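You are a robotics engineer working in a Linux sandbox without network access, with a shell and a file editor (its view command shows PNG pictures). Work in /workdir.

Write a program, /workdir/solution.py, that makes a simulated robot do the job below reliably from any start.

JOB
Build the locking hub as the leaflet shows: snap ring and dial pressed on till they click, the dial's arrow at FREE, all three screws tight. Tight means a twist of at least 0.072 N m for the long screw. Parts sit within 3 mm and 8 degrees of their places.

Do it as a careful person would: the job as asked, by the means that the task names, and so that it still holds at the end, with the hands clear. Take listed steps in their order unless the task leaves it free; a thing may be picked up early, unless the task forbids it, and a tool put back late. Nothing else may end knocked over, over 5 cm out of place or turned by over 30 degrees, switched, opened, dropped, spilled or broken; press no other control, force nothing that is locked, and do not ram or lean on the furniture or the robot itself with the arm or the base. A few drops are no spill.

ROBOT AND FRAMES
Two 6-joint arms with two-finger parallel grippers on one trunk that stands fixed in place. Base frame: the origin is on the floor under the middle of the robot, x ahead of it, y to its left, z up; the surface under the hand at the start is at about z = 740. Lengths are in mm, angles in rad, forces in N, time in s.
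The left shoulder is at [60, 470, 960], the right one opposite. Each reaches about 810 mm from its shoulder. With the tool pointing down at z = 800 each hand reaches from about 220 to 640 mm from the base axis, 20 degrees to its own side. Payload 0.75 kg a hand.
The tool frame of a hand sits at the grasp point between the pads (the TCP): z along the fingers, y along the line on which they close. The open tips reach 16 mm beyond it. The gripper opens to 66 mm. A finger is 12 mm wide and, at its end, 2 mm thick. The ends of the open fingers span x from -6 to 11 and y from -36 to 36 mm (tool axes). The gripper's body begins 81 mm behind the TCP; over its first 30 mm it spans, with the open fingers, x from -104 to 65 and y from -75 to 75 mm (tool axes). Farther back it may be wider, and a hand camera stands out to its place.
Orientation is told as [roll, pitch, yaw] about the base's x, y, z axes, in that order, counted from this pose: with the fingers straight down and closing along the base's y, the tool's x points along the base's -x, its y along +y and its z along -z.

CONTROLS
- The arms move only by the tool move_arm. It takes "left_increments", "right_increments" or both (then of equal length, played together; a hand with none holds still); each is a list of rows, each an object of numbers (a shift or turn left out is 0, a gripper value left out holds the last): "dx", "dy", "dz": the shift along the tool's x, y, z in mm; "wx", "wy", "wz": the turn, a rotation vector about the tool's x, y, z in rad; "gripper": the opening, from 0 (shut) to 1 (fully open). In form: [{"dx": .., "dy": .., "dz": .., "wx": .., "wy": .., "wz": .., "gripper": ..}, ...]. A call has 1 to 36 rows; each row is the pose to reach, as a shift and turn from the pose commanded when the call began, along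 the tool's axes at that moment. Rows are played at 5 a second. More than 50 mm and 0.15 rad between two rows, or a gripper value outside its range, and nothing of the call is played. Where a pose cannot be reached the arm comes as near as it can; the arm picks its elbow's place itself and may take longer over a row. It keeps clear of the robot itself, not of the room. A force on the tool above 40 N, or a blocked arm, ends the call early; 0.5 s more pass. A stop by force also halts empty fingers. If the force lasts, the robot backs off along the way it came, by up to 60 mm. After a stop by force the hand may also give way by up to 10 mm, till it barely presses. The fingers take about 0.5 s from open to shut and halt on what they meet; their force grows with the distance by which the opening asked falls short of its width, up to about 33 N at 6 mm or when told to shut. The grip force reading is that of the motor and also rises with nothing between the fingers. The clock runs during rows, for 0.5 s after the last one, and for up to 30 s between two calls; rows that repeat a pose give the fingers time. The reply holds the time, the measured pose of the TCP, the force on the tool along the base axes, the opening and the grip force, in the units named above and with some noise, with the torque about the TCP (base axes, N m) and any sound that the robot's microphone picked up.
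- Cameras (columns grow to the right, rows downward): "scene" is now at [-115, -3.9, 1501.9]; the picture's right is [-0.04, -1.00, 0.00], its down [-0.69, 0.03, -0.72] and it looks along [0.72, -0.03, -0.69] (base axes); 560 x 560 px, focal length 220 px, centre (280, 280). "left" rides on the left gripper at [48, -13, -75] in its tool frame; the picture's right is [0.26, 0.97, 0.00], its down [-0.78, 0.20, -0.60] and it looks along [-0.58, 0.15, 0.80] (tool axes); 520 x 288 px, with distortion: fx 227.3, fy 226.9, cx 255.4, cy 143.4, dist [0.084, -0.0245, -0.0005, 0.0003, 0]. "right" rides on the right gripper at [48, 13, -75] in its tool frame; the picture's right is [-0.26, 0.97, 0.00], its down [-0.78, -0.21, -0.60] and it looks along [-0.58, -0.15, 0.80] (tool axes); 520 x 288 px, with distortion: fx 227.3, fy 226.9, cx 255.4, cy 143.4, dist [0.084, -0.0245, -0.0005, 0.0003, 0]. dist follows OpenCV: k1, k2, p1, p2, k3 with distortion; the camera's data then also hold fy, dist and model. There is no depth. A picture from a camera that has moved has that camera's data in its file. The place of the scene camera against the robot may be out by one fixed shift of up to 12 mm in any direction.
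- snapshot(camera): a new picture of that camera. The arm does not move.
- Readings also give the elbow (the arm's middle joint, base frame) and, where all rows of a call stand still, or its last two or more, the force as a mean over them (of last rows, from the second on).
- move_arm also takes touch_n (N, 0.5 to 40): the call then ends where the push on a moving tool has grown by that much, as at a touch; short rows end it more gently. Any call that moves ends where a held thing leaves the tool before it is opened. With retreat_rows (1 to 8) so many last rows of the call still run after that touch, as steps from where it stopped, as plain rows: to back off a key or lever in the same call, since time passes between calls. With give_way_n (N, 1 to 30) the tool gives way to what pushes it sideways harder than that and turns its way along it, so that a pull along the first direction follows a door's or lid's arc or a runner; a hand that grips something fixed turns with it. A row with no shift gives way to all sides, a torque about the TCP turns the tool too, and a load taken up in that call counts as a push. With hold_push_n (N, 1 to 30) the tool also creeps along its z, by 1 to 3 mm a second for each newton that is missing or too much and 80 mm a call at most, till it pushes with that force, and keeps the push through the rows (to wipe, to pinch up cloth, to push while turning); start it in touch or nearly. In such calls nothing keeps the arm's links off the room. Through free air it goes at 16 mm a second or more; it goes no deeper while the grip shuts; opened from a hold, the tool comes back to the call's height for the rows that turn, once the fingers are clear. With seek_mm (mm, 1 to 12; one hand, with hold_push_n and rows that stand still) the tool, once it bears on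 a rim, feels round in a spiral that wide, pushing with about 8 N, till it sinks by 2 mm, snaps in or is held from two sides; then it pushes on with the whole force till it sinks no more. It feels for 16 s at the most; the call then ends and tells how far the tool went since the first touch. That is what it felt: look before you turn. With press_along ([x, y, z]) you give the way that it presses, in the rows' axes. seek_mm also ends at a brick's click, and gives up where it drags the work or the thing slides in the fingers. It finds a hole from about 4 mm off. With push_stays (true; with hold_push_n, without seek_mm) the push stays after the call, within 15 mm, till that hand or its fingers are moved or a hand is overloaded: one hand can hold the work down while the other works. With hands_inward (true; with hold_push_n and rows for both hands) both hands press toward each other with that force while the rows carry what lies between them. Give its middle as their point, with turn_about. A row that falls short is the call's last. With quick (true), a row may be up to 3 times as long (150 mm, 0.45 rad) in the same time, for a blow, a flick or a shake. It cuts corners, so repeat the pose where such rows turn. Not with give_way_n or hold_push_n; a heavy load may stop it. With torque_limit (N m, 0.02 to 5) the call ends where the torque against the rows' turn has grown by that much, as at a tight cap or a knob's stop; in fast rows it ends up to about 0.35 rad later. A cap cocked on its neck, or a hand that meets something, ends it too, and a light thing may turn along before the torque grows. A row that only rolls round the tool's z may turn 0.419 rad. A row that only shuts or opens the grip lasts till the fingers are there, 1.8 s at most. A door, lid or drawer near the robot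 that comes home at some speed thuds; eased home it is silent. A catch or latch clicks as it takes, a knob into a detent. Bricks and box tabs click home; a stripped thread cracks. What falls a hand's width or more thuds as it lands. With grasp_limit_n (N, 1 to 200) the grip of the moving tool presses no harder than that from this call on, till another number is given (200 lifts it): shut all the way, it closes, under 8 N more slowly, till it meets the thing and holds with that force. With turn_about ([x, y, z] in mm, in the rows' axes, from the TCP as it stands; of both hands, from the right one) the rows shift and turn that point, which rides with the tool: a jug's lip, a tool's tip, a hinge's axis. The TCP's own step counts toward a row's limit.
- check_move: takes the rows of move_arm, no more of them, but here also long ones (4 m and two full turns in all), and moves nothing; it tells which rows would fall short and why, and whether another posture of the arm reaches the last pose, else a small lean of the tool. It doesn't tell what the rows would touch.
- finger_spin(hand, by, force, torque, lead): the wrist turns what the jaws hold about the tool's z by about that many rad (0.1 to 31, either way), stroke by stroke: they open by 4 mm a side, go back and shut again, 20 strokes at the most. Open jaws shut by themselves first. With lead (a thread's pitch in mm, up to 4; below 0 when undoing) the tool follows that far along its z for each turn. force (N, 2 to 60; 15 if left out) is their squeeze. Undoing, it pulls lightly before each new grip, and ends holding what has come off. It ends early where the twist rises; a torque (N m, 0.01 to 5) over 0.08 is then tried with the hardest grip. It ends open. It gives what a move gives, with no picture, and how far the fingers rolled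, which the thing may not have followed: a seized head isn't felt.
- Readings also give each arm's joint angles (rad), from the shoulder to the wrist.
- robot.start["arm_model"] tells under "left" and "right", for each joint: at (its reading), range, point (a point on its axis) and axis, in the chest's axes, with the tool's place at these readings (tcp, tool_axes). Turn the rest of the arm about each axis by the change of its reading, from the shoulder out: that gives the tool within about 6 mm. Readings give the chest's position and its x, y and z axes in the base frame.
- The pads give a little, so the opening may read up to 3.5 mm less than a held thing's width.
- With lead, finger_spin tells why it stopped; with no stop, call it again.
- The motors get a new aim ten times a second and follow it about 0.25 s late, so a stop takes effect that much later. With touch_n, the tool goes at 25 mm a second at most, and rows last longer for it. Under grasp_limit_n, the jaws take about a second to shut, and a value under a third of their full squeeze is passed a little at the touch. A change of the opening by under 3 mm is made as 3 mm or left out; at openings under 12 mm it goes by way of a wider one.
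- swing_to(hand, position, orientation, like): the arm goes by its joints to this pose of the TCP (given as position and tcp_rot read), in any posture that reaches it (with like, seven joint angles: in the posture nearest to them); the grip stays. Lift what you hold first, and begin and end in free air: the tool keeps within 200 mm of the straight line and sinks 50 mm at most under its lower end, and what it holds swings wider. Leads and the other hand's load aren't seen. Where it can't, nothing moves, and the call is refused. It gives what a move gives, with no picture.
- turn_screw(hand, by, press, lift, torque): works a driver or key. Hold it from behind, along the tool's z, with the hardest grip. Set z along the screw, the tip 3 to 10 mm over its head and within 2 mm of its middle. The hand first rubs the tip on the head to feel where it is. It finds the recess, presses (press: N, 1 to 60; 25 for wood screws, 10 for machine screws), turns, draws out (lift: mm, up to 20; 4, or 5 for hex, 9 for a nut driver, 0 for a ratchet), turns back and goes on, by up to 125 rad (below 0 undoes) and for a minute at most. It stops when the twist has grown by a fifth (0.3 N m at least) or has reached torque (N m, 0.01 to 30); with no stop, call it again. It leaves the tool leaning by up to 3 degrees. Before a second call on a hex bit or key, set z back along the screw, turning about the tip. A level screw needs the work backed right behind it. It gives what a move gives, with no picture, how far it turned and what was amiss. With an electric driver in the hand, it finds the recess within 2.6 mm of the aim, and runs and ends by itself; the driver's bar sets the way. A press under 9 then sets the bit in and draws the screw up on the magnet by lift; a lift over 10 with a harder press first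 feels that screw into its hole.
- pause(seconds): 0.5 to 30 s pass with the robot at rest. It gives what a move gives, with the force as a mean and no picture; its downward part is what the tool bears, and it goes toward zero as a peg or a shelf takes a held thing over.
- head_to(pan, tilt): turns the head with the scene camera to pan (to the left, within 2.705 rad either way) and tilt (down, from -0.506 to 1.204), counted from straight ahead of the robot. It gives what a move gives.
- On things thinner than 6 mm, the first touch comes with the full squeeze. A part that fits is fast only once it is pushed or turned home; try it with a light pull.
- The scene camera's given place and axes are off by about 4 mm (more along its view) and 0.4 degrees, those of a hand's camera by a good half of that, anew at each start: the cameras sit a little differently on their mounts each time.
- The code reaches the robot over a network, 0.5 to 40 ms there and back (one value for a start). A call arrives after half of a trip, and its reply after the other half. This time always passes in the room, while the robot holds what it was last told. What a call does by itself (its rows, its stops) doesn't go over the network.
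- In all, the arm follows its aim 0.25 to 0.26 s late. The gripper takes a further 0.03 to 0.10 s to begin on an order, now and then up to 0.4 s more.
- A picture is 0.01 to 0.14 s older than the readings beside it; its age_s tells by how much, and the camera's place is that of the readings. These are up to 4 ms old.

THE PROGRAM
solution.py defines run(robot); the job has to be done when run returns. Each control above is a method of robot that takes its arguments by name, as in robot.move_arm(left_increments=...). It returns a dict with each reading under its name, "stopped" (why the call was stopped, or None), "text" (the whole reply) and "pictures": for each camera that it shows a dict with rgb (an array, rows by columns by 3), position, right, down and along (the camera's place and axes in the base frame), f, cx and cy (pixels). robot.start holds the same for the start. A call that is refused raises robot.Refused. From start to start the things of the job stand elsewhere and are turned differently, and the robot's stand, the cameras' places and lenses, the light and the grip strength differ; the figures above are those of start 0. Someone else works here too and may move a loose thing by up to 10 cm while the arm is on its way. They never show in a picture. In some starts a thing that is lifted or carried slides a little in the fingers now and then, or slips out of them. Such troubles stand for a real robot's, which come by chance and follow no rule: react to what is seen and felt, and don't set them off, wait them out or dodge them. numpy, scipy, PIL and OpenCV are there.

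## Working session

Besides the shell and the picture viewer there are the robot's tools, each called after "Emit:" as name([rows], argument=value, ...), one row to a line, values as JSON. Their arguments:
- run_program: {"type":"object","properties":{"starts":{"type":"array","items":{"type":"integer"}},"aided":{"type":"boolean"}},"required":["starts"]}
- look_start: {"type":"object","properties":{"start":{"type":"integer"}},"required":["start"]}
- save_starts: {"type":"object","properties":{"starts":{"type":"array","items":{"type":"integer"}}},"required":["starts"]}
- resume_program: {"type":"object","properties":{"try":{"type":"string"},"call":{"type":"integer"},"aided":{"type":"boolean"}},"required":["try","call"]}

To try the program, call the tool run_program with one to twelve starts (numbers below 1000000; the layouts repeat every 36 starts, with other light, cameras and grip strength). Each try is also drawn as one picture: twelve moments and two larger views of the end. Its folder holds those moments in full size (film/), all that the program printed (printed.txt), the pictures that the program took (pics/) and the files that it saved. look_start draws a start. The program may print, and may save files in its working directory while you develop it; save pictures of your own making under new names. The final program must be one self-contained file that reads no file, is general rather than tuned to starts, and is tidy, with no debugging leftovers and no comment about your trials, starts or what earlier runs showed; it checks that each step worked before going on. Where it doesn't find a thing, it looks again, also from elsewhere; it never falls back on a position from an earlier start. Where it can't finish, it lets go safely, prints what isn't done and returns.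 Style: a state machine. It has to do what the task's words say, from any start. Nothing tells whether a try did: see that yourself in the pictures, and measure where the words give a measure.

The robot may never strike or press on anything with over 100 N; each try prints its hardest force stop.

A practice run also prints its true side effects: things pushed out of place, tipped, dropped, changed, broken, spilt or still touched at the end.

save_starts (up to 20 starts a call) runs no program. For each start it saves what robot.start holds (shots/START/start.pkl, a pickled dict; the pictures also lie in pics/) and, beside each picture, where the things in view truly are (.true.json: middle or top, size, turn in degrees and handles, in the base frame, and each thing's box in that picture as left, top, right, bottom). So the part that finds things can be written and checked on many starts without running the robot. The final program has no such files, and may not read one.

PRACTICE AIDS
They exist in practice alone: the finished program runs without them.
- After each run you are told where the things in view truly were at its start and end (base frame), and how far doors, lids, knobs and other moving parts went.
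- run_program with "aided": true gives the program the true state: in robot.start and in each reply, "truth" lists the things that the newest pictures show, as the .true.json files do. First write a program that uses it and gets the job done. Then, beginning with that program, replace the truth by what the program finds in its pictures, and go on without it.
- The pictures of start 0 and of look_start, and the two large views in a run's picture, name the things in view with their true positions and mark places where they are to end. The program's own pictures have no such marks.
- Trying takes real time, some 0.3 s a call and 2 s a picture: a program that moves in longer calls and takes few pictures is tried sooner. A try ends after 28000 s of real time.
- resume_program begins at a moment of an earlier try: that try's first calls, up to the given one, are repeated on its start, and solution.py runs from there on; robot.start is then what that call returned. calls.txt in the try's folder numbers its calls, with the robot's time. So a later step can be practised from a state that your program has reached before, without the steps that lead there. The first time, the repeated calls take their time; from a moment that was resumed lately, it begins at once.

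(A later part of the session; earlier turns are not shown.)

```bash
cd /workdir && ls && ls src tmp runs | head -150 && wc -l src/*.py tmp/m1.py tmp/m2x.py tmp/m3.py tmp/dev.py
```

```text
__pycache__
b.sh
d.sh
pics
runs
shots
solution.py
src
start0
tmp
runs:
002_start1
003_start0
004_start16
004_start2
005_start2
007_start12
008_start12
008_start48
008_start8
009_start12
009_start8
010_start8
011_start9
012_start9
013_start9
014_start9
015_start9
016_start9
017_start9
018_start9
019_start9
020_start9
021_start9
022_start9
023_start9
024_start9
025_start9
026_start9
027_start9
028_start9
029_start9

src:
a_math.py
b_kin.py
c_arm.py
d_camera.py
e_shapes.py
f_plan.py
h_work.py

tmp:
ba.py
base.pkl
base1.py
base2.pkl
base2.py
d4.py
db.py
dev.py
dims.pkl
dims.py
dims2.py
dims3.py
e1.py
e2.py
e3.py
e4.py
e5.py
e6.py
env.py
f1.py
f2.py
f3.py
fing.pkl
fing.py
fing2.py
fing3.py
fing4.py
fr.py
fv.py
k2.py
kin1.py
lib0.py
lib1.py
m1.py
m2.py
m2x.py
m3.py
mont.png
mont.py
o1.py
o2.py
ortho.py
plot.py
rect.py
s2.py
s3.py
show.py
t1.py
tune.py
v.png
vdraw.py
vis0.py
x1.py
x10.py
x11.py
x2.py
x3.py
x4.py
x5.py
x6.py
x7.py
x8.py
x9.py
  101 src/a_math.py
   83 src/b_kin.py
  125 src/c_arm.py
  286 src/d_camera.py
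   94 src/e_shapes.py
   85 src/f_plan.py
   97 src/h_work.py
  185 tmp/m1.py
  113 tmp/m2x.py
  139 tmp/m3.py
   95 tmp/dev.py
 1403 total
```

```bash
cd /workdir && cat src/a_math.py src/b_kin.py src/c_arm.py
```

```text
import cv2
import numpy as np
from scipy import ndimage
from scipy.optimize import least_squares
from scipy.spatial.transform import Rotation

UP = np.array([0.0, 0.0, 1.0])
TABLE = 740.0


# ---------------------------------------------------------------- geometry

def rot_x(a):
    c, s = np.cos(a), np.sin(a)
    return np.array([[1.0, 0, 0], [0, c, -s], [0, s, c]])


def rot_y(a):
    c, s = np.cos(a), np.sin(a)
    return np.array([[c, 0, s], [0, 1.0, 0], [-s, 0, c]])


def rot_z(a):
    c, s = np.cos(a), np.sin(a)
    return np.array([[c, -s, 0], [s, c, 0], [0, 0, 1.0]])


def rot_exp(w):
    return cv2.Rodrigues(np.asarray(w, float))[0]


def rot_log(R):
    return Rotation.from_matrix(R).as_rotvec()


def pose(p=(0, 0, 0), R=None):
    T = np.eye(4)
    T[:3, 3] = p
    if R is not None:
        T[:3, :3] = R
    return T


def inv(T):
    return pose(-T[:3, :3].T @ T[:3, 3], T[:3, :3].T)


def apply(T, P):
    return np.asarray(P, float) @ T[:3, :3].T + T[:3, 3]


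def shifted(T, d):
    T = T.copy()
    T[..., :3, 3] += d
    return T


def twist(x):
    """The small motion given by a shift and a rotation vector."""
    return pose(x[:3], rot_exp(x[3:]))


def untwist(T):
    return np.r_[T[:3, 3], rot_log(T[:3, :3])]


def adjoint(T):
    """Carries small motions from the axes of frame T into the axes that T is given in."""
    R = T[:3, :3]
    return np.block([[R, np.cross(T[:3, 3], R.T).T], [np.zeros((3, 3)), R]])


def wrap(a, period=2 * np.pi):
    return (a + period / 2) % period - period / 2


def unit(v):
    return v / np.maximum(np.linalg.norm(v, axis=-1, keepdims=True), 1e-9)


def norm(v):
    return float(np.linalg.norm(v))


def polar(r, angle, z=0.0):
    return np.array([r * np.cos(angle), r * np.sin(angle), z])


def yaw_of(T):
    return float(np.arctan2(T[1, 0] - T[0, 1], T[0, 0] + T[1, 1]))


def tilt_of(T):
    return float(np.arccos(np.clip(T[2, 2], -1, 1)))


def turn_between(a, b):
    """The shortest rotation that takes direction a to direction b."""
    axis = np.cross(a, b)
    return rot_exp(unit(axis) * np.arctan2(norm(axis), a @ b))



# ---------------------------------------------------------------- kinematics

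TOOL_DOWN = np.diag([-1.0, 1.0, -1.0])
UPPER_ARM = np.array([59.55, 0.0, 300.0])
FOREARM = 300.0
HAND = 199.75
FULL_STRETCH = 598.0
EASY_LOW = np.array([-2.9, -1.7, 0.2, -2.6, 0.25, -2.93])
EASY_HIGH = np.array([2.9, 1.15, 2.98, 2.6, 2.08, 2.93])
WRIST_SAG = 8e-3
STIFFNESS = np.array([60.0, 280.0, 270.0, 55.0, 110.0, 6.0])


def tool_axes(heading, lean):
    """Fingers pointing down and, by `lean`, forward along `heading`; they close on a level line."""
    return rot_z(heading) @ rot_y(-lean) @ TOOL_DOWN


class Chain:
    """The joints of one arm. `offsets` holds what the six readings and the shoulder's place are out by."""

    def __init__(self, side):
        self.sign = 1.0 if side == "right" else -1.0
        self.shoulder = np.array([60.0, -470.0 * self.sign, 960.0])
        self.offsets = np.zeros(9)

    def nominal(self, q):
        A = rot_z(self.sign * q[0]) @ rot_y(q[1])
        elbow = self.shoulder + A @ UPPER_ARM
        A = A @ rot_y(q[2])
        wrist = elbow + FOREARM * A[:, 2]
        A = A @ rot_z(self.sign * q[3]) @ rot_y(q[4]) @ rot_z(self.sign * q[5])
        return pose(wrist + HAND * A[:, 2], A)

    def solve(self, T):
        """The joints that give nominal poses, or the stretched arm that comes nearest to them."""
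        x, y, z = np.moveaxis(T[..., :3, 3] - HAND * T[..., :3, 2] - self.shoulder, -1, 0)
        upper, bend, d = norm(UPPER_ARM), np.arctan2(UPPER_ARM[0], UPPER_ARM[2]), np.sqrt(x * x + y * y + z * z)
        lift = np.arccos(np.clip((upper ** 2 + d * d - FOREARM ** 2) / (2 * upper * d), -1, 1))
        q0, q1 = np.arctan2(y, x), np.arctan2(np.hypot(x, y), z) - lift - bend
        q2 = np.arccos(np.clip((d * d - upper ** 2 - FOREARM ** 2) / (2 * upper * FOREARM), -1, 1)) + bend
        c, s, cc, ss = np.cos(q0), np.sin(q0), np.cos(q1 + q2), np.sin(q1 + q2)
        forearm = np.array([[c * cc, s * cc, -ss], [-s, c, 0 * c], [c * ss, s * ss, cc]])
        M = np.einsum("ik...,...kj->ij...", forearm, T[..., :3, :3])
        return np.stack([self.sign * q0, q1, q2, self.sign * np.arctan2(M[1, 2], M[0, 2]),
                         np.arccos(np.clip(M[2, 2], -1, 1)), self.sign * np.arctan2(M[2, 1], -M[2, 0])], -1)

    def error(self, q):
        """True joints less read joints: the offsets, and the wrist giving under the hand's weight."""
        A = rot_y(q[1] + q[2]) @ rot_z(self.sign * q[3])
        moment = np.cross(A @ [np.sin(q[4]), 0, np.cos(q[4])], -UP)
        sag = WRIST_SAG * np.array([0, 0, 0, self.sign * moment @ A[:, 2], moment @ A[:, 1], 0])
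        return self.offsets[:6] + sag

    def true_pose(self, q):
        return shifted(self.nominal(q + self.error(q)), self.offsets[6:])

    def joints(self, T):
        """The joint readings at which the tool truly has this pose."""
        q = self.solve(shifted(T, -self.offsets[6:]))
        return q - self.error(q - self.offsets[:6])

    def strain(self, q, point, force, torque):
        """How far the motors' aims must lead the joints to bear on a point of the tool (N and N m, base axes)."""
        T, load = self.nominal(q), np.zeros(6)
        for joint, nudge in enumerate(1e-5 * np.eye(6)):
            S = self.nominal(q + nudge)
            load[joint] = (apply(S, point) - apply(T, point)) @ force / 1000 + rot_log(S[:3, :3] @ T[:3, :3].T) @ torque
        return load / 1e-5 / STIFFNESS

    def azimuth(self, point):
        return float(np.arctan2(point[1] - self.shoulder[1], point[0] - self.shoulder[0]))

    def stretch(self, T):
        return np.linalg.norm(T[..., :3, 3] - HAND * T[..., :3, 2] - self.shoulder - self.offsets[6:], axis=-1)

    def slack(self, T):
        """How far poses lie within the arm's easy range, in mm; below zero they lie outside."""
        q, stretch = self.solve(shifted(T, -self.offsets[6:])) - self.offsets[:6], self.stretch(T)
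        joints = np.minimum(q - EASY_LOW, EASY_HIGH - q).min(-1)
        return np.minimum(np.minimum(FULL_STRETCH - stretch, stretch - 190.0), 200.0 * joints)


# ---------------------------------------------------------------- arms

OPENING = 66.0
ROW_KEYS = ("dx", "dy", "dz", "wx", "wy", "wz")
FRICTION = np.array([0.0022, 0.014, 0.006, 0.002, 0.003, 0.003])
REVERSAL = np.array([0.0008, 0.004, 0.002, 0.0015, 0.0015, 0.0015])


class Trouble(Exception):
    """A step did not work out."""


class Arm(Chain):
    """Drives one arm to true poses.

    Each joint trails its motor's aim by a band of friction, so the aim leads in the way that the joint is
    to go. What is left of the miss after a free move goes into `command`, the pose believed commanded.
    """

    def __init__(self, robot, side):
        super().__init__(side)
        self.robot, self.side = robot, side
        self.mount = nominal_mount(self.sign)
        self.way = np.zeros(6)
        self.held = None
        self.read(robot.start)
        self.goal = self.q.copy()
        self.command = self.nominal(self.q)

    def read(self, reply):
        roll, pitch, yaw = reply[self.side + "_tcp_rot"]
        self.q = self.solve(pose(reply[self.side + "_position"], rot_z(yaw) @ rot_y(pitch) @ rot_x(roll) @ TOOL_DOWN))
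        self.tool = self.true_pose(self.q)
        self.width = float(reply[self.side + "_gripper_width"])
        self.force = np.array(reply[self.side + "_wrist_force"], float)
        self.reply = reply

    def play(self, aims, opening=None, **options):
        """Plays poses as rows; tells why they were stopped, if they were."""
        poses = [self.command]
        for T in aims:
            step = untwist(inv(poses[-1]) @ T)
            n = int(np.ceil(max(norm(step[:3]) / 47.0, norm(step[3:]) / 0.14, 1e-6)))
            poses += [poses[-1] @ twist(step * k / n) for k in range(1, n)] + [T]
        for first in range(1, len(poses), 36):
            chunk = poses[first:first + 36]
            rows = [dict(zip(ROW_KEYS, map(float, untwist(inv(self.command) @ T)))) for T in chunk]
            if opening is not None:
                rows[0]["gripper"] = float(np.clip(opening / OPENING, 0, 1))
            self.read(self.robot.move_arm(**{self.side + "_increments": rows}, **options))
            self.command = chunk[-1]
            if self.reply["stopped"]:
                self.goal, self.command = self.q.copy(), self.nominal(self.q)
                return self.reply["stopped"]
        return None

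    def follow(self, path, opening=None, free=True, **options):
        """Runs through a list of joint readings. `free` tells that the tool touches nothing at the end."""
        aims, last = [], self.q if free else self.goal
        for q in path:
            turning = np.where(np.sign(q - last) == self.way, True, abs(q - last) > REVERSAL)
            self.way, last = np.where(turning, np.sign(q - last), self.way), np.where(turning, q, last)
            aims.append(self.nominal(q + FRICTION * self.way))
        self.goal = path[-1]
        stopped = self.play(aims, opening, **options)
        if free and not stopped:
            here, wanted = self.nominal(self.q), self.nominal(self.goal)
            shift, turn = here[:3, 3] - wanted[:3, 3], rot_log(here[:3, :3] @ wanted[:3, :3].T)
            shift *= 0.5 + 0.5 * abs(shift) / (abs(shift) + 3.0)
            turn *= 0.4 + 0.5 * norm(turn) / (norm(turn) + 0.02)
            self.command = pose(self.command[:3, 3] + shift, rot_exp(turn) @ self.command[:3, :3])
        return stopped

    def line_path(self, start, end, speed):
        """Joint readings along a straight line, `speed` mm apart at most."""
        shift, turn = end[:3, 3] - start[:3, 3], rot_log(start[:3, :3].T @ end[:3, :3])
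        n = int(np.ceil(max(norm(shift), 300.0 * norm(turn)) / speed - 1e-6))
        return [self.joints(pose(start[:3, 3] + shift * k / n, start[:3, :3] @ rot_exp(turn * k / n)))
                for k in range(1, n + 1)]

    @staticmethod
    def joint_path(start, end, speed=42.0):
        """Joint readings from one posture to another, easing in and out."""
        n = int(np.ceil((abs(end - start) * [650, 650, 450, 300, 350, 300]).max() / speed)) + 2
        steps = np.cumsum(np.minimum(np.minimum(np.arange(1, n + 1), np.arange(n, 0, -1)), 3.0))
        return [start + (end - start) * s / steps[-1] for s in steps]

    def line(self, T, speed=20.0, opening=None, free=True, **options):
        path = self.line_path(self.tool if free else self.true_pose(self.goal), T, speed)
        return self.follow(path or [self.joints(T)], opening, free, **options)

    def miss(self, T, point):
        """By how much a point that rides on the tool is off the place where pose T would put it."""
        return apply(self.tool, point) - apply(T, point)

    def descend(self, T, point=(0, 0, 16), within=0.8, tries=6):
        """Comes down to a pose in shrinking steps, and corrects until a point on the tool is close beside it."""
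        for height in (14.0, 5.0):
            if self.miss(T, point)[2] > height + 4.0 and self.line(shifted(T, UP * height), 10.0):
                raise Trouble("the hand met something on its way down")
        for _ in range(tries):
            self.line(T, 5.0)
            miss = self.miss(T, point)
            if norm(miss[:2]) < within and abs(miss[2]) < 1.6 * within:
                break

    def press(self, T, point, force, torque=(0, 0, 0), rows=1, **options):
        """Aims at a pose, and beyond it by as much as gives this load at a point of the tool and no other."""
        self.goal = self.joints(T)
        lead = FRICTION * self.way + self.strain(self.goal, point, np.array(force, float), np.array(torque, float))
        start, aim = self.solve(self.command), self.goal + lead
        return self.play([self.nominal(start + (aim - start) * k / rows) for k in range(1, rows + 1)], **options)

    def grip(self, opening, rows=3, **options):
        return self.play([self.command] * rows, opening, **options)

    def look(self):
        """A picture from the hand's camera, with the fingers masked."""
        picture = Picture(self.robot.snapshot(camera=self.side)["pictures"][self.side], self.tool @ self.mount)
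        for hull in FINGER_HULLS:
            for points in on_fingers(hull, self.width):
                picture.block(apply(self.tool, points))
        return picture
```

```bash
cd /workdir && cat src/d_camera.py src/e_shapes.py
```

```text
# ---------------------------------------------------------------- pictures

LIGHT = np.array([1.0, 1.0, 1.0]) / 3
DARK = -LIGHT
RED = np.array([1.0, -0.5, -0.5])
GREEN = np.array([-0.5, 1.0, -0.5])
YELLOW = np.array([0.5, 0.5, -1.0])
BLUE = np.array([-1.0, 0.0, 1.0])
ANY = np.zeros(3)

FINGER = np.array([[8.3, 0.75, 18.2], [-1.5, 0.3, 17.0], [-23.6, 6.3, -45.0], [17.1, 19.1, -25.0]])
FINGER_HULLS = [
    np.vstack([FINGER, [[-34, 9, -75], [20.5, 26, -42], [18, 7, -36], [20, 34, -70]]]),
    np.array([[18, 7, -36], [25, 8, -46], [28, 9, -56], [27, 10, -66], [18, 26, -36], [25, 26, -46],
              [28, 27, -56], [27, 28, -66], [0, 10, -75], [0, 30, -75]], float)]


def nominal_mount(sign):
    """A hand camera's place in the tool frame, as drawn."""
    along = unit(np.array([-0.577, -0.1535 * sign, 0.802]))
    right = np.array([-0.2565 * sign, 0.9665, 0.0])
    right = unit(right - along * (right @ along))
    return pose([47.7, 12.6 * sign, -74.8], np.column_stack([right, np.cross(along, right), along]))


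def on_fingers(points, width):
    """Points of one finger, put on both fingers at this opening."""
    return [(points + [0, width / 2, 0]) * [1, side, 1] for side in (1, -1)]


class Picture:
    """One picture with its lens, the camera's place, and the pixels that something near hides."""

    def __init__(self, data, place=None):
        self.rgb = data["rgb"].astype(np.float32)
        self.tones = 60 * np.log(self.rgb + 25)
        self.slopes = [ndimage.gaussian_filter(self.tones, (1.3, 1.3, 0), order) for order in ((0, 1, 0), (1, 0, 0))]
        self.focal = np.array([data["f"], data.get("fy", data["f"])])
        self.centre = np.array([data["cx"], data["cy"]])
        self.dist = np.asarray(data.get("dist", np.zeros(5)), float)
        self.blocked = np.zeros(self.rgb.shape[:2], np.uint8)
        if place is None:
            u, _, vt = np.linalg.svd(np.column_stack([data["right"], data["down"], data["along"]]))
            place = pose(data["position"], u @ vt)
        self.place = place

    def pixels(self, P):
        """Where points in the camera's frame are seen."""
        z = np.maximum(P[..., 2], 1.0)
        x, y = np.clip(P[..., 0] / z, -1.6, 1.6), np.clip(P[..., 1] / z, -1.6, 1.6)
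        k1, k2, p1, p2, k3 = self.dist
        r = x * x + y * y
        g = 1 + np.minimum(r, 2.0) * (k1 + np.minimum(r, 2.0) * (k2 + r * k3))
        u = x * g + 2 * p1 * x * y + p2 * (r + 2 * x * x)
        v = y * g + p1 * (r + 2 * y * y) + 2 * p2 * x * y
        return np.stack([u, v], -1) * self.focal + self.centre

    def project(self, P):
        return self.pixels(apply(inv(self.place), P))

    def rays(self, uv):
        K = np.array([[self.focal[0], 0, self.centre[0]], [0, self.focal[1], self.centre[1]], [0, 0, 1]])
        xy = cv2.undistortPoints(np.asarray(uv, float).reshape(-1, 1, 2), K, self.dist).reshape(-1, 2)
        return unit(np.c_[xy, np.ones(len(xy))]) @ self.place[:3, :3].T

    def clear(self, uv):
        rows, cols = self.blocked.shape
        u, v = np.round(uv[..., 0]).astype(int), np.round(uv[..., 1]).astype(int)
        inside = (u > 2) & (u < cols - 3) & (v > 2) & (v < rows - 3)
        return inside & (self.blocked[np.clip(v, 0, rows - 1), np.clip(u, 0, cols - 1)] == 0)

    def block(self, points, margin=2):
        """Marks what the hull of these points hides."""
        a, b = np.triu_indices(len(points), 1)
        dense = np.vstack([points[a] + t * (points[b] - points[a]) for t in (0, 0.25, 0.5, 0.75, 1)])
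        hull = cv2.convexHull(np.round(self.project(dense)).astype(np.int32))
        cv2.fillConvexPoly(self.blocked, hull, 1)
        cv2.polylines(self.blocked, [hull], True, 1, 2 * margin)


def sample(image, uv):
    uv = uv.astype(np.float32)
    return cv2.remap(image, uv[..., 0], uv[..., 1], cv2.INTER_LINEAR, borderMode=cv2.BORDER_REPLICATE)


# ---------------------------------------------------------------- shapes and their fitting
#
# An edge sample is a row of four vectors: its point, the direction of the edge, the direction that
# leads off the face that it bounds, and the tone by which that face stands out from what is beside it.

def circle(radius, z, tone, centre=(0, 0), hole=False, gaps=()):
    n = int(np.clip(2.6 * radius, 16, 110))
    angles = np.arange(n) * 2 * np.pi / n
    for middle, half in gaps:
        angles = angles[abs(wrap(angles - middle)) > half]
    out = np.c_[np.cos(angles), np.sin(angles), 0 * angles]
    return np.c_[out * radius + [centre[0], centre[1], z], np.cross(UP, out), -out if hole else out,
                 np.tile(tone, (len(out), 1))]


def segment(a, b, out, tone, n):
    a, b = np.array(a, float), np.array(b, float)
    t = (np.arange(n)[:, None] + 0.5) / n
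    return np.c_[a + t * (b - a), np.tile(np.r_[unit(b - a), out, tone], (n, 1))]


def polyline(corners, z, tone, step=1.5, hole=False):
    """Edges through corners that run anticlockwise round a face, or round a hole in it."""
    corners = np.c_[np.array(corners, float)[:, :2], np.full(len(corners), z)]
    return np.vstack([segment(a + 0.08 * (b - a), b + 0.08 * (a - b), unit(np.cross(b - a, -UP if hole else UP)),
                              tone, max(3, int(norm(b - a) / step))) for a, b in zip(corners, corners[1:])])


def turned(edges, angle):
    return np.c_[np.hstack([edges[:, k:k + 3] @ rot_z(angle).T for k in (0, 3, 6)]), edges[:, 9:]]


def tube(outer, z0, z1, inner=0.0, centre=(0, 0)):
    return np.array([centre[0], centre[1], outer, inner, z0, z1], float)


def silhouette(eye, radius, z0, z1, tone, ends=(True, True), bevel=0.25):
    """The outline of an upright cylinder as seen from `eye`: its sides and, if wanted, its two ends.

    A radius below zero stands for a bore, whose outline is that of what shows through it.
    """
    toward, spread = np.arctan2(eye[1], eye[0]), np.arccos(np.clip(radius / max(norm(eye[:2]), 1e-6), 0, 1))
    edges = [segment(polar(radius, a, z0 + 1), polar(radius, a, z1 - 1), polar(1, a), tone, int(max(3, z1 - z0)))
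             for a in (toward + spread, toward - spread) if spread > 0.4 and radius > 0]
    for wanted, z, way in zip(ends, (z0, z1), (-1, 1)):
        rim = circle(abs(radius - bevel), z - bevel * way, tone, hole=radius < 0)
        facing = ((eye - rim[:, :3]) * rim[:, 6:9]).sum(1) > 0
        if wanted:
            edges.append(rim[facing != ((eye[2] - z) * way > 0)])
    return edges


def crease(eye, radius, z, tone):
    """The half of a top face's rim below which the wall shows. A radius below zero stands for a bore."""
    rim = circle(abs(radius), z, tone, hole=radius < 0)
    return rim[(unit(eye - rim[:, :3]) * rim[:, 6:9]).sum(1) > 0.15]


class Shape:
    """A thing's edges, the tubes that hide them, and the cylinders whose outline shows."""

    def __init__(self, edges=(), tubes=(), cylinders=(), rims=()):
        self.edges = np.vstack([np.zeros((0, 12)), *edges])
        self.tubes, self.cylinders, self.rims = list(tubes), list(cylinders), list(rims)

    def outline(self, eye):
        edges = [self.edges] + [e for cylinder in self.cylinders for e in silhouette(eye, *cylinder)]
        edges = np.vstack(edges + [crease(eye, *rim) for rim in self.rims])
        sight = edges[:, None, :3] + unit(eye - edges[:, :3])[:, None] * np.arange(1.0, 9.0, 0.2)[:, None] ** 2
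        hidden = np.zeros(len(edges), bool)
        for x, y, outer, inner, z0, z1 in self.tubes:
            r = np.hypot(sight[..., 0] - x, sight[..., 1] - y)
            hidden |= ((r < outer) & (r >= inner) & (sight[..., 2] > z0) & (sight[..., 2] < z1)).any(1)
        return edges[~hidden]


def project_edges(picture, T, edges):
    """Edge samples in a picture, and the directions along and across them. T is in the camera's frame."""
    P = apply(T, edges[:, :3])
    uv = picture.pixels(P)
    along = unit(picture.pixels(P + 0.1 * edges[:, 3:6] @ T[:3, :3].T) - uv)
    across = np.c_[along[:, 1], -along[:, 0]]
    off_face = picture.pixels(P + 0.1 * edges[:, 6:9] @ T[:3, :3].T) - uv
    return uv, along, across * np.where((off_face * across).sum(1) < 0, -1, 1)[:, None]


def edge_strength(slope, edges):
    """How well slopes of tone (samples, places, channels) agree with what each edge sample expects."""
    unsigned = np.sqrt((slope @ LIGHT) ** 2 + 0.6 * (slope @ BLUE) ** 2)
    return np.where(edges[:, 9:].any(1)[:, None], -np.einsum("nsc,nc->ns", slope, edges[:, 9:]), unsigned)


def find_edges(picture, T, edges, reach):
    """Looks across each edge sample for its step in tone."""
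    uv, along, across = project_edges(picture, T, edges)
    steps = np.arange(-reach - 1.5, reach + 1.51, 0.5)
    line = uv[:, None] + steps[:, None] * across[:, None]
    profile = sum(sample(picture.tones, line + k * along[:, None]) for k in (-0.8, 0, 0.8)) / 3
    strength = edge_strength(2 * ndimage.gaussian_filter1d(profile, 1.2, axis=1, order=1, mode="nearest"), edges)
    middle = strength[:, 1:-1]
    peaks = (middle >= strength[:, :-2]) & (middle > strength[:, 2:]) & (middle > 1.5) & picture.clear(line[:, 1:-1])
    merit = np.where(peaks, np.sqrt(abs(middle)) * np.exp(-0.5 * (steps[1:-1] / (0.9 * reach)) ** 2), 0)
    rows, best = np.arange(len(uv)), merit.argmax(1) + 1
    before, peak, after = (strength[rows, best + k] for k in (-1, 0, 1))
    offset = steps[best] + 0.25 * (before - after) / np.minimum(before - 2 * peak + after, -1e-6)
    seen = picture.clear(uv)
    found = seen & (merit.max(1) > 0)
    return uv + across * np.where(found, offset, 0)[:, None], across, np.where(found, np.minimum(peak / 7, 1), 0), seen


class Fit:
    """Fits a shape's pose to pictures, starting from a guess whose doubt (mm and rad, own axes) is given."""

    def __init__(self, shape, pictures, guess, doubt, reaches=(8, 5, 3, 2), start=None):
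        prior = np.diag(1 / np.square(doubt)) if np.ndim(doubt) == 1 else np.linalg.inv(doubt)
        self.shape, self.pose = shape, guess if start is None else start
        for reach in reaches:
            matches, self.seen = [], 0
            for picture in pictures:
                T = inv(picture.place) @ self.pose
                edges = shape.outline(inv(T)[:3, 3])
                if len(edges):
                    target, across, weight, seen = find_edges(picture, T, edges, reach)
                    keep = weight > 0
                    matches.append((picture, edges[keep, :3], target[keep], across[keep], weight[keep]))
                    self.seen += int(seen.sum())
            for k in range(4):
                self.information, pull, self.merit = np.zeros((6, 6)), np.zeros(6), 0.0
                for match in matches:
                    self.add(*match, max(0.5, 0.35 * reach * 0.7 ** k))
                    pull += self.pull
                away = untwist(inv(guess) @ self.pose)
                self.pose = self.pose @ twist(np.linalg.solve(self.information + prior, pull - prior @ away))
        self.covariance = np.linalg.inv(self.information + prior)
        self.score = self.merit / max(self.seen, 20)

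    def add(self, picture, points, target, across, weight, scale):
        T = inv(picture.place) @ self.pose
        P = apply(T, points)
        miss = ((target - picture.pixels(P)) * across).sum(1)
        gain = across * picture.focal / P[:, 2:]
        push = np.c_[gain, -(gain * P[:, :2]).sum(1) / P[:, 2]] @ T[:3, :3]
        J = np.c_[push, np.cross(points, push)]
        trust = weight / (1 + (miss / scale) ** 2) ** 2
        self.information += J.T @ (J * trust[:, None])
        self.pull = J.T @ (trust * miss)
        self.merit += float((np.sqrt(weight) / (1 + (miss / 1.0) ** 4)).sum())


def best_fit(shape, pictures, guess, doubt, starts, reaches=(8, 5, 3, 2)):
    """The best of the fits that start from these small motions of the guess."""
    fits = [Fit(shape, pictures, guess, doubt, reaches, guess @ twist(np.array(s, float))) for s in starts]
    return max(fits, key=lambda fit: fit.score)


def agreement(shape, picture, T, shifts):
    """How well the outline of a shape at pose T lies on the picture's edges, for each of some shifts."""
    edges = shape.outline(apply(inv(T), picture.place[:3, 3]))
    edges = edges[::1 + len(edges) * len(shifts) // 150000]
    across = project_edges(picture, inv(picture.place) @ T, edges)[2]
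    uv = picture.project(apply(T, edges[:, :3])[:, None] + shifts)
    slope = sum(sample(picture.slopes[k], uv) * across[:, k, None, None] for k in (0, 1))
    clear = picture.clear(uv)
    return (np.clip(edge_strength(slope, edges) / 4, -0.3, 1) * clear).sum(0) / np.maximum(clear.sum(0), len(edges) / 2)


def spot(shape, pictures, guess, span, doubt, period=0.0, tries=3):
    """Finds a shape within `span` mm of a guess, at any turn if its look repeats only after `period`."""
    step = max(norm(guess[:3, 3] - pictures[-1].place[:3, 3]) / 150.0, span / 40.0)
    ticks = np.arange(-int(span / step), int(span / step) + 1) * step
    shifts = np.array([[x, y, 0.0] for x in ticks for y in ticks])
    value = agreement(shape, pictures[-1], guess, shifts).reshape(len(ticks), -1)
    peaks = np.flatnonzero(value == ndimage.maximum_filter(value, 5))
    fits = []
    for peak in sorted(peaks, key=lambda k: -value.flat[k])[:tries]:
        T = shifted(guess, shifts[peak])
        starts = [T]
        if period:
            T = Fit(shape, pictures, T, np.r_[doubt[:5], 1e-3], (4, 2)).pose
            turns = [T @ pose(R=rot_z(a)) for a in np.arange(0, period, 0.06)]
            merit = [sum(agreement(shape, p, S, np.zeros((1, 3)))[0] for p in pictures) for S in turns]
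            best = np.flatnonzero(merit == ndimage.maximum_filter1d(merit, 5, mode="wrap"))
            starts = [turns[k] for k in sorted(best, key=lambda k: -merit[k])[:2]]
        fits += [Fit(shape, pictures, pose(shifted(guess, shifts[peak])[:3, 3], S[:3, :3]), doubt, (5, 3, 2), S)
                 for S in starts]
    return max(fits, key=lambda fit: fit.score)


def fit_mount(data, sign, width):
    """A hand camera's true place on its hand, from the outline of the fingers."""
    near, far, back, outer = FINGER
    one = [(0.85 * near + 0.15 * far, 0.85 * far + 0.15 * near, [0, -1, 1], 8),
           (0.97 * far + 0.03 * back, back, [-1, -1, 0], 25), (0.95 * near + 0.05 * outer, outer, [1, 0, 0.3], 25)]
    edges = [segment(*on_fingers(np.array([a, b]), width)[k], np.array(out) * [1, side, 1], DARK, n)
             for a, b, out, n in one for k, side in enumerate((1, -1))]
    starts = [[x, y, 0, 0, 0, 0] for x, y in ((0, 0), (2, 0), (-2, 0), (0, 2), (0, -2))]
    picture = Picture(data, np.eye(4))
    fit = best_fit(Shape(edges), [picture], inv(nominal_mount(sign)), [3, 3, 3, 0.004, 0.004, 0.004], starts)
    return inv(fit.pose), fit.score


# ---------------------------------------------------------------- the parts of the hub
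#
# A part's frame lies in the middle of its underside, with its axes as the base's once it is fitted.
# The base's frame lies in the middle of the flange's top.

FLANGE = 770.0
BOLT_CIRCLE = 37.5
SCREW_ANGLES = np.radians([0.0, 130.0, -130.0])
PIN_ANGLES = np.radians([45.0, -45.0])
SQUARE = np.array([[1, 1], [-1, 1], [-1, -1], [1, -1], [1, 1]])
SIDEWAYS = ((np.pi / 2, 0.2), (-np.pi / 2, 0.2))


def holes(radius, z, angles):
    return [circle(radius, z, LIGHT, polar(BOLT_CIRCLE, angle), hole=True) for angle in angles]


def both_sides(edges):
    return [turned(edges, np.pi / 2), turned(edges, -np.pi / 2)]


def ring(outer, inner, height, tone, bevel, mouth):
    return Shape(tubes=[tube(outer - 1, 0.5, height - 0.5, inner + 0.8)], rims=[(-mouth, height, LIGHT)],
                 cylinders=[(outer, 0, height, tone, (True, True), bevel),
                            (-inner, 0, height, tone + 0.5 * LIGHT, (True, True), bevel)])


def tab(inner, outer, half):
    return [(inner, -half), (outer, -half), (outer, half), (inner, half)]


PLATE_EDGES = [polyline(SQUARE * [58.2, 70.2], -23.0, ANY, step=4.0),
               *[circle(4.9, -18.3, LIGHT, corner * [46.3, 58.3]) for corner in SQUARE[:4]]]
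FLANGE_EDGES = [circle(47.7, 0, ANY), *holes(2.8, 0, SCREW_ANGLES)]
BODY_EDGES = [circle(44.6, 34, LIGHT), circle(31.3, 34, LIGHT, hole=True, gaps=SIDEWAYS), *holes(3.2, 34, SCREW_ANGLES),
              *holes(4.45, 34, PIN_ANGLES), *both_sides(polyline(tab(32, 35.3, 4.4), 34, LIGHT, hole=True))]
COVER_EDGES = [circle(45.0, 20, ANY), circle(8.4, 20, ANY, hole=True), *holes(3.0, 20, SCREW_ANGLES),
               circle(3.2, 20, GREEN, (0, 30.6)), circle(3.2, 20, RED, (0, -30.6))]
ARROW = [(1.55, -12.2), (1.55, 7.7), (4.5, 7.7), (0, 20.1), (-4.5, 7.7), (-1.55, 7.7), (-1.55, -12.2), (1.55, -12.2)]

BASE = Shape([*PLATE_EDGES, *FLANGE_EDGES, *holes(4.3, 0, PIN_ANGLES), circle(7.0, 33, ANY)],
             [tube(47.4, -22, -0.3), tube(12, 0, 24), tube(8.5, 0, 29)])
PIN = Shape([circle(3.5, 26, ANY)], cylinders=[(4.0, 0, 26, DARK, (True, False), 0.55)])
WASHER = ring(19.0, 11.5, 4, YELLOW, 0.45, 11.9)
GEAR = Shape([polyline([polar(11.8, k * np.pi / 3 + np.pi / 6) for k in range(7)], 20, LIGHT, hole=True)],
             cylinders=[(18.4, 0, 20, DARK, (True, True), 0.5)])
SNAP_RING = ring(14.0, 8.5, 6, YELLOW, 0.25, 9.35)
SPRING = Shape([circle(20.8, 24.5, BLUE, hole=True)], cylinders=[(24.5, 0, 26, BLUE, (True, True), 0.6)])
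BODY = Shape(BODY_EDGES)
CLUTCH = Shape([circle(29.05, 14, LIGHT, gaps=SIDEWAYS), *both_sides(polyline(tab(30, 33.3, 3.1), 14, LIGHT, 1.0))])
CAM = Shape([circle(26.9, 14, LIGHT), circle(6.5, 26, ANY)], [tube(6.8, 14, 25)], [(7.0, 14, 26, ANY, (False, False))])
COVER = Shape(COVER_EDGES)
SCREW = Shape(tubes=[tube(3.8, 60, 63.5)], cylinders=[(2.5, 42, 59, ANY, (False, False)), (4.25, 59.5, 64, ANY)])
DIAL = Shape([circle(26.2, 6.8, RED), polyline(ARROW, 25, LIGHT, 1.3)],
             [tube(6.5, 7, 24.5, centre=(0, y)) for y in range(-18, 19, 6)])


class Part:
    """A loose part, how it is gripped, and where it goes.

    period: the turn after which it looks the same (0 if round). span: its width between the fingers.
    aside: how far from its axis the fingers close. low: how far above its underside the fingertips end.
    entry, seat: the height of its underside over the flange where it first meets its mate, and at home.
    """

    def __init__(self, name, shape, radius, height, span, low, entry, seat, period=0.0, aside=0.0, place=(0, 0),
                 squeeze=200.0, spare=7.0, avoid=0.0):
        self.name, self.shape, self.radius, self.height, self.period = name, shape, radius, height, period
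        self.span, self.low, self.aside, self.squeeze, self.avoid = span, low, aside, squeeze, avoid
        self.opening = min(span + 2 * spare, OPENING)
        self.entry, self.home = entry, pose([place[0], place[1], seat])
        self.pose = None

    def hull(self, T):
        return apply(T, [polar(self.radius, a, z) for a in np.arange(12) * np.pi / 6 for z in (0, self.height)])


def list_parts():
    """The parts in the leaflet's order."""
    pins = [Part("dowel pin", PIN, 4, 26, 8, 15, 0, -11, place=polar(BOLT_CIRCLE, a)) for a in PIN_ANGLES]
    screws = [Part("long screw", SCREW, 4.5, 64, 8.5, 57, 54, 0, place=polar(BOLT_CIRCLE, a)) for a in SCREW_ANGLES]
    return [*pins,
            Part("bronze thrust washer", WASHER, 19, 4, 38, -2.5, 33, 0),
            Part("drive gear", GEAR, 19, 20, 38, 8, 33, 4, period=np.pi / 3),
            Part("snap ring", SNAP_RING, 14, 6, 28, -0.5, 33, 25),
            Part("return spring", SPRING, 24.5, 26, 49, 15, 30, 0, squeeze=12.0),
            Part("hub body", BODY, 45, 34, 15, 22, 15, 0, period=2 * np.pi, aside=37.2, avoid=0.45),
            Part("clutch ring", CLUTCH, 33.5, 14, 59, 7, 34, 26, period=np.pi, avoid=0.45),
            Part("nylon cam", CAM, 27, 26, 14, 16, 40, 40),
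            Part("hub cover", COVER, 45, 20, 38, 15.5, 50, 34, period=2 * np.pi, aside=25.7, spare=3.0),
            *screws,
            Part("hub dial", DIAL, 26.5, 25, 13, 11, 66, 54, period=2 * np.pi)]
```

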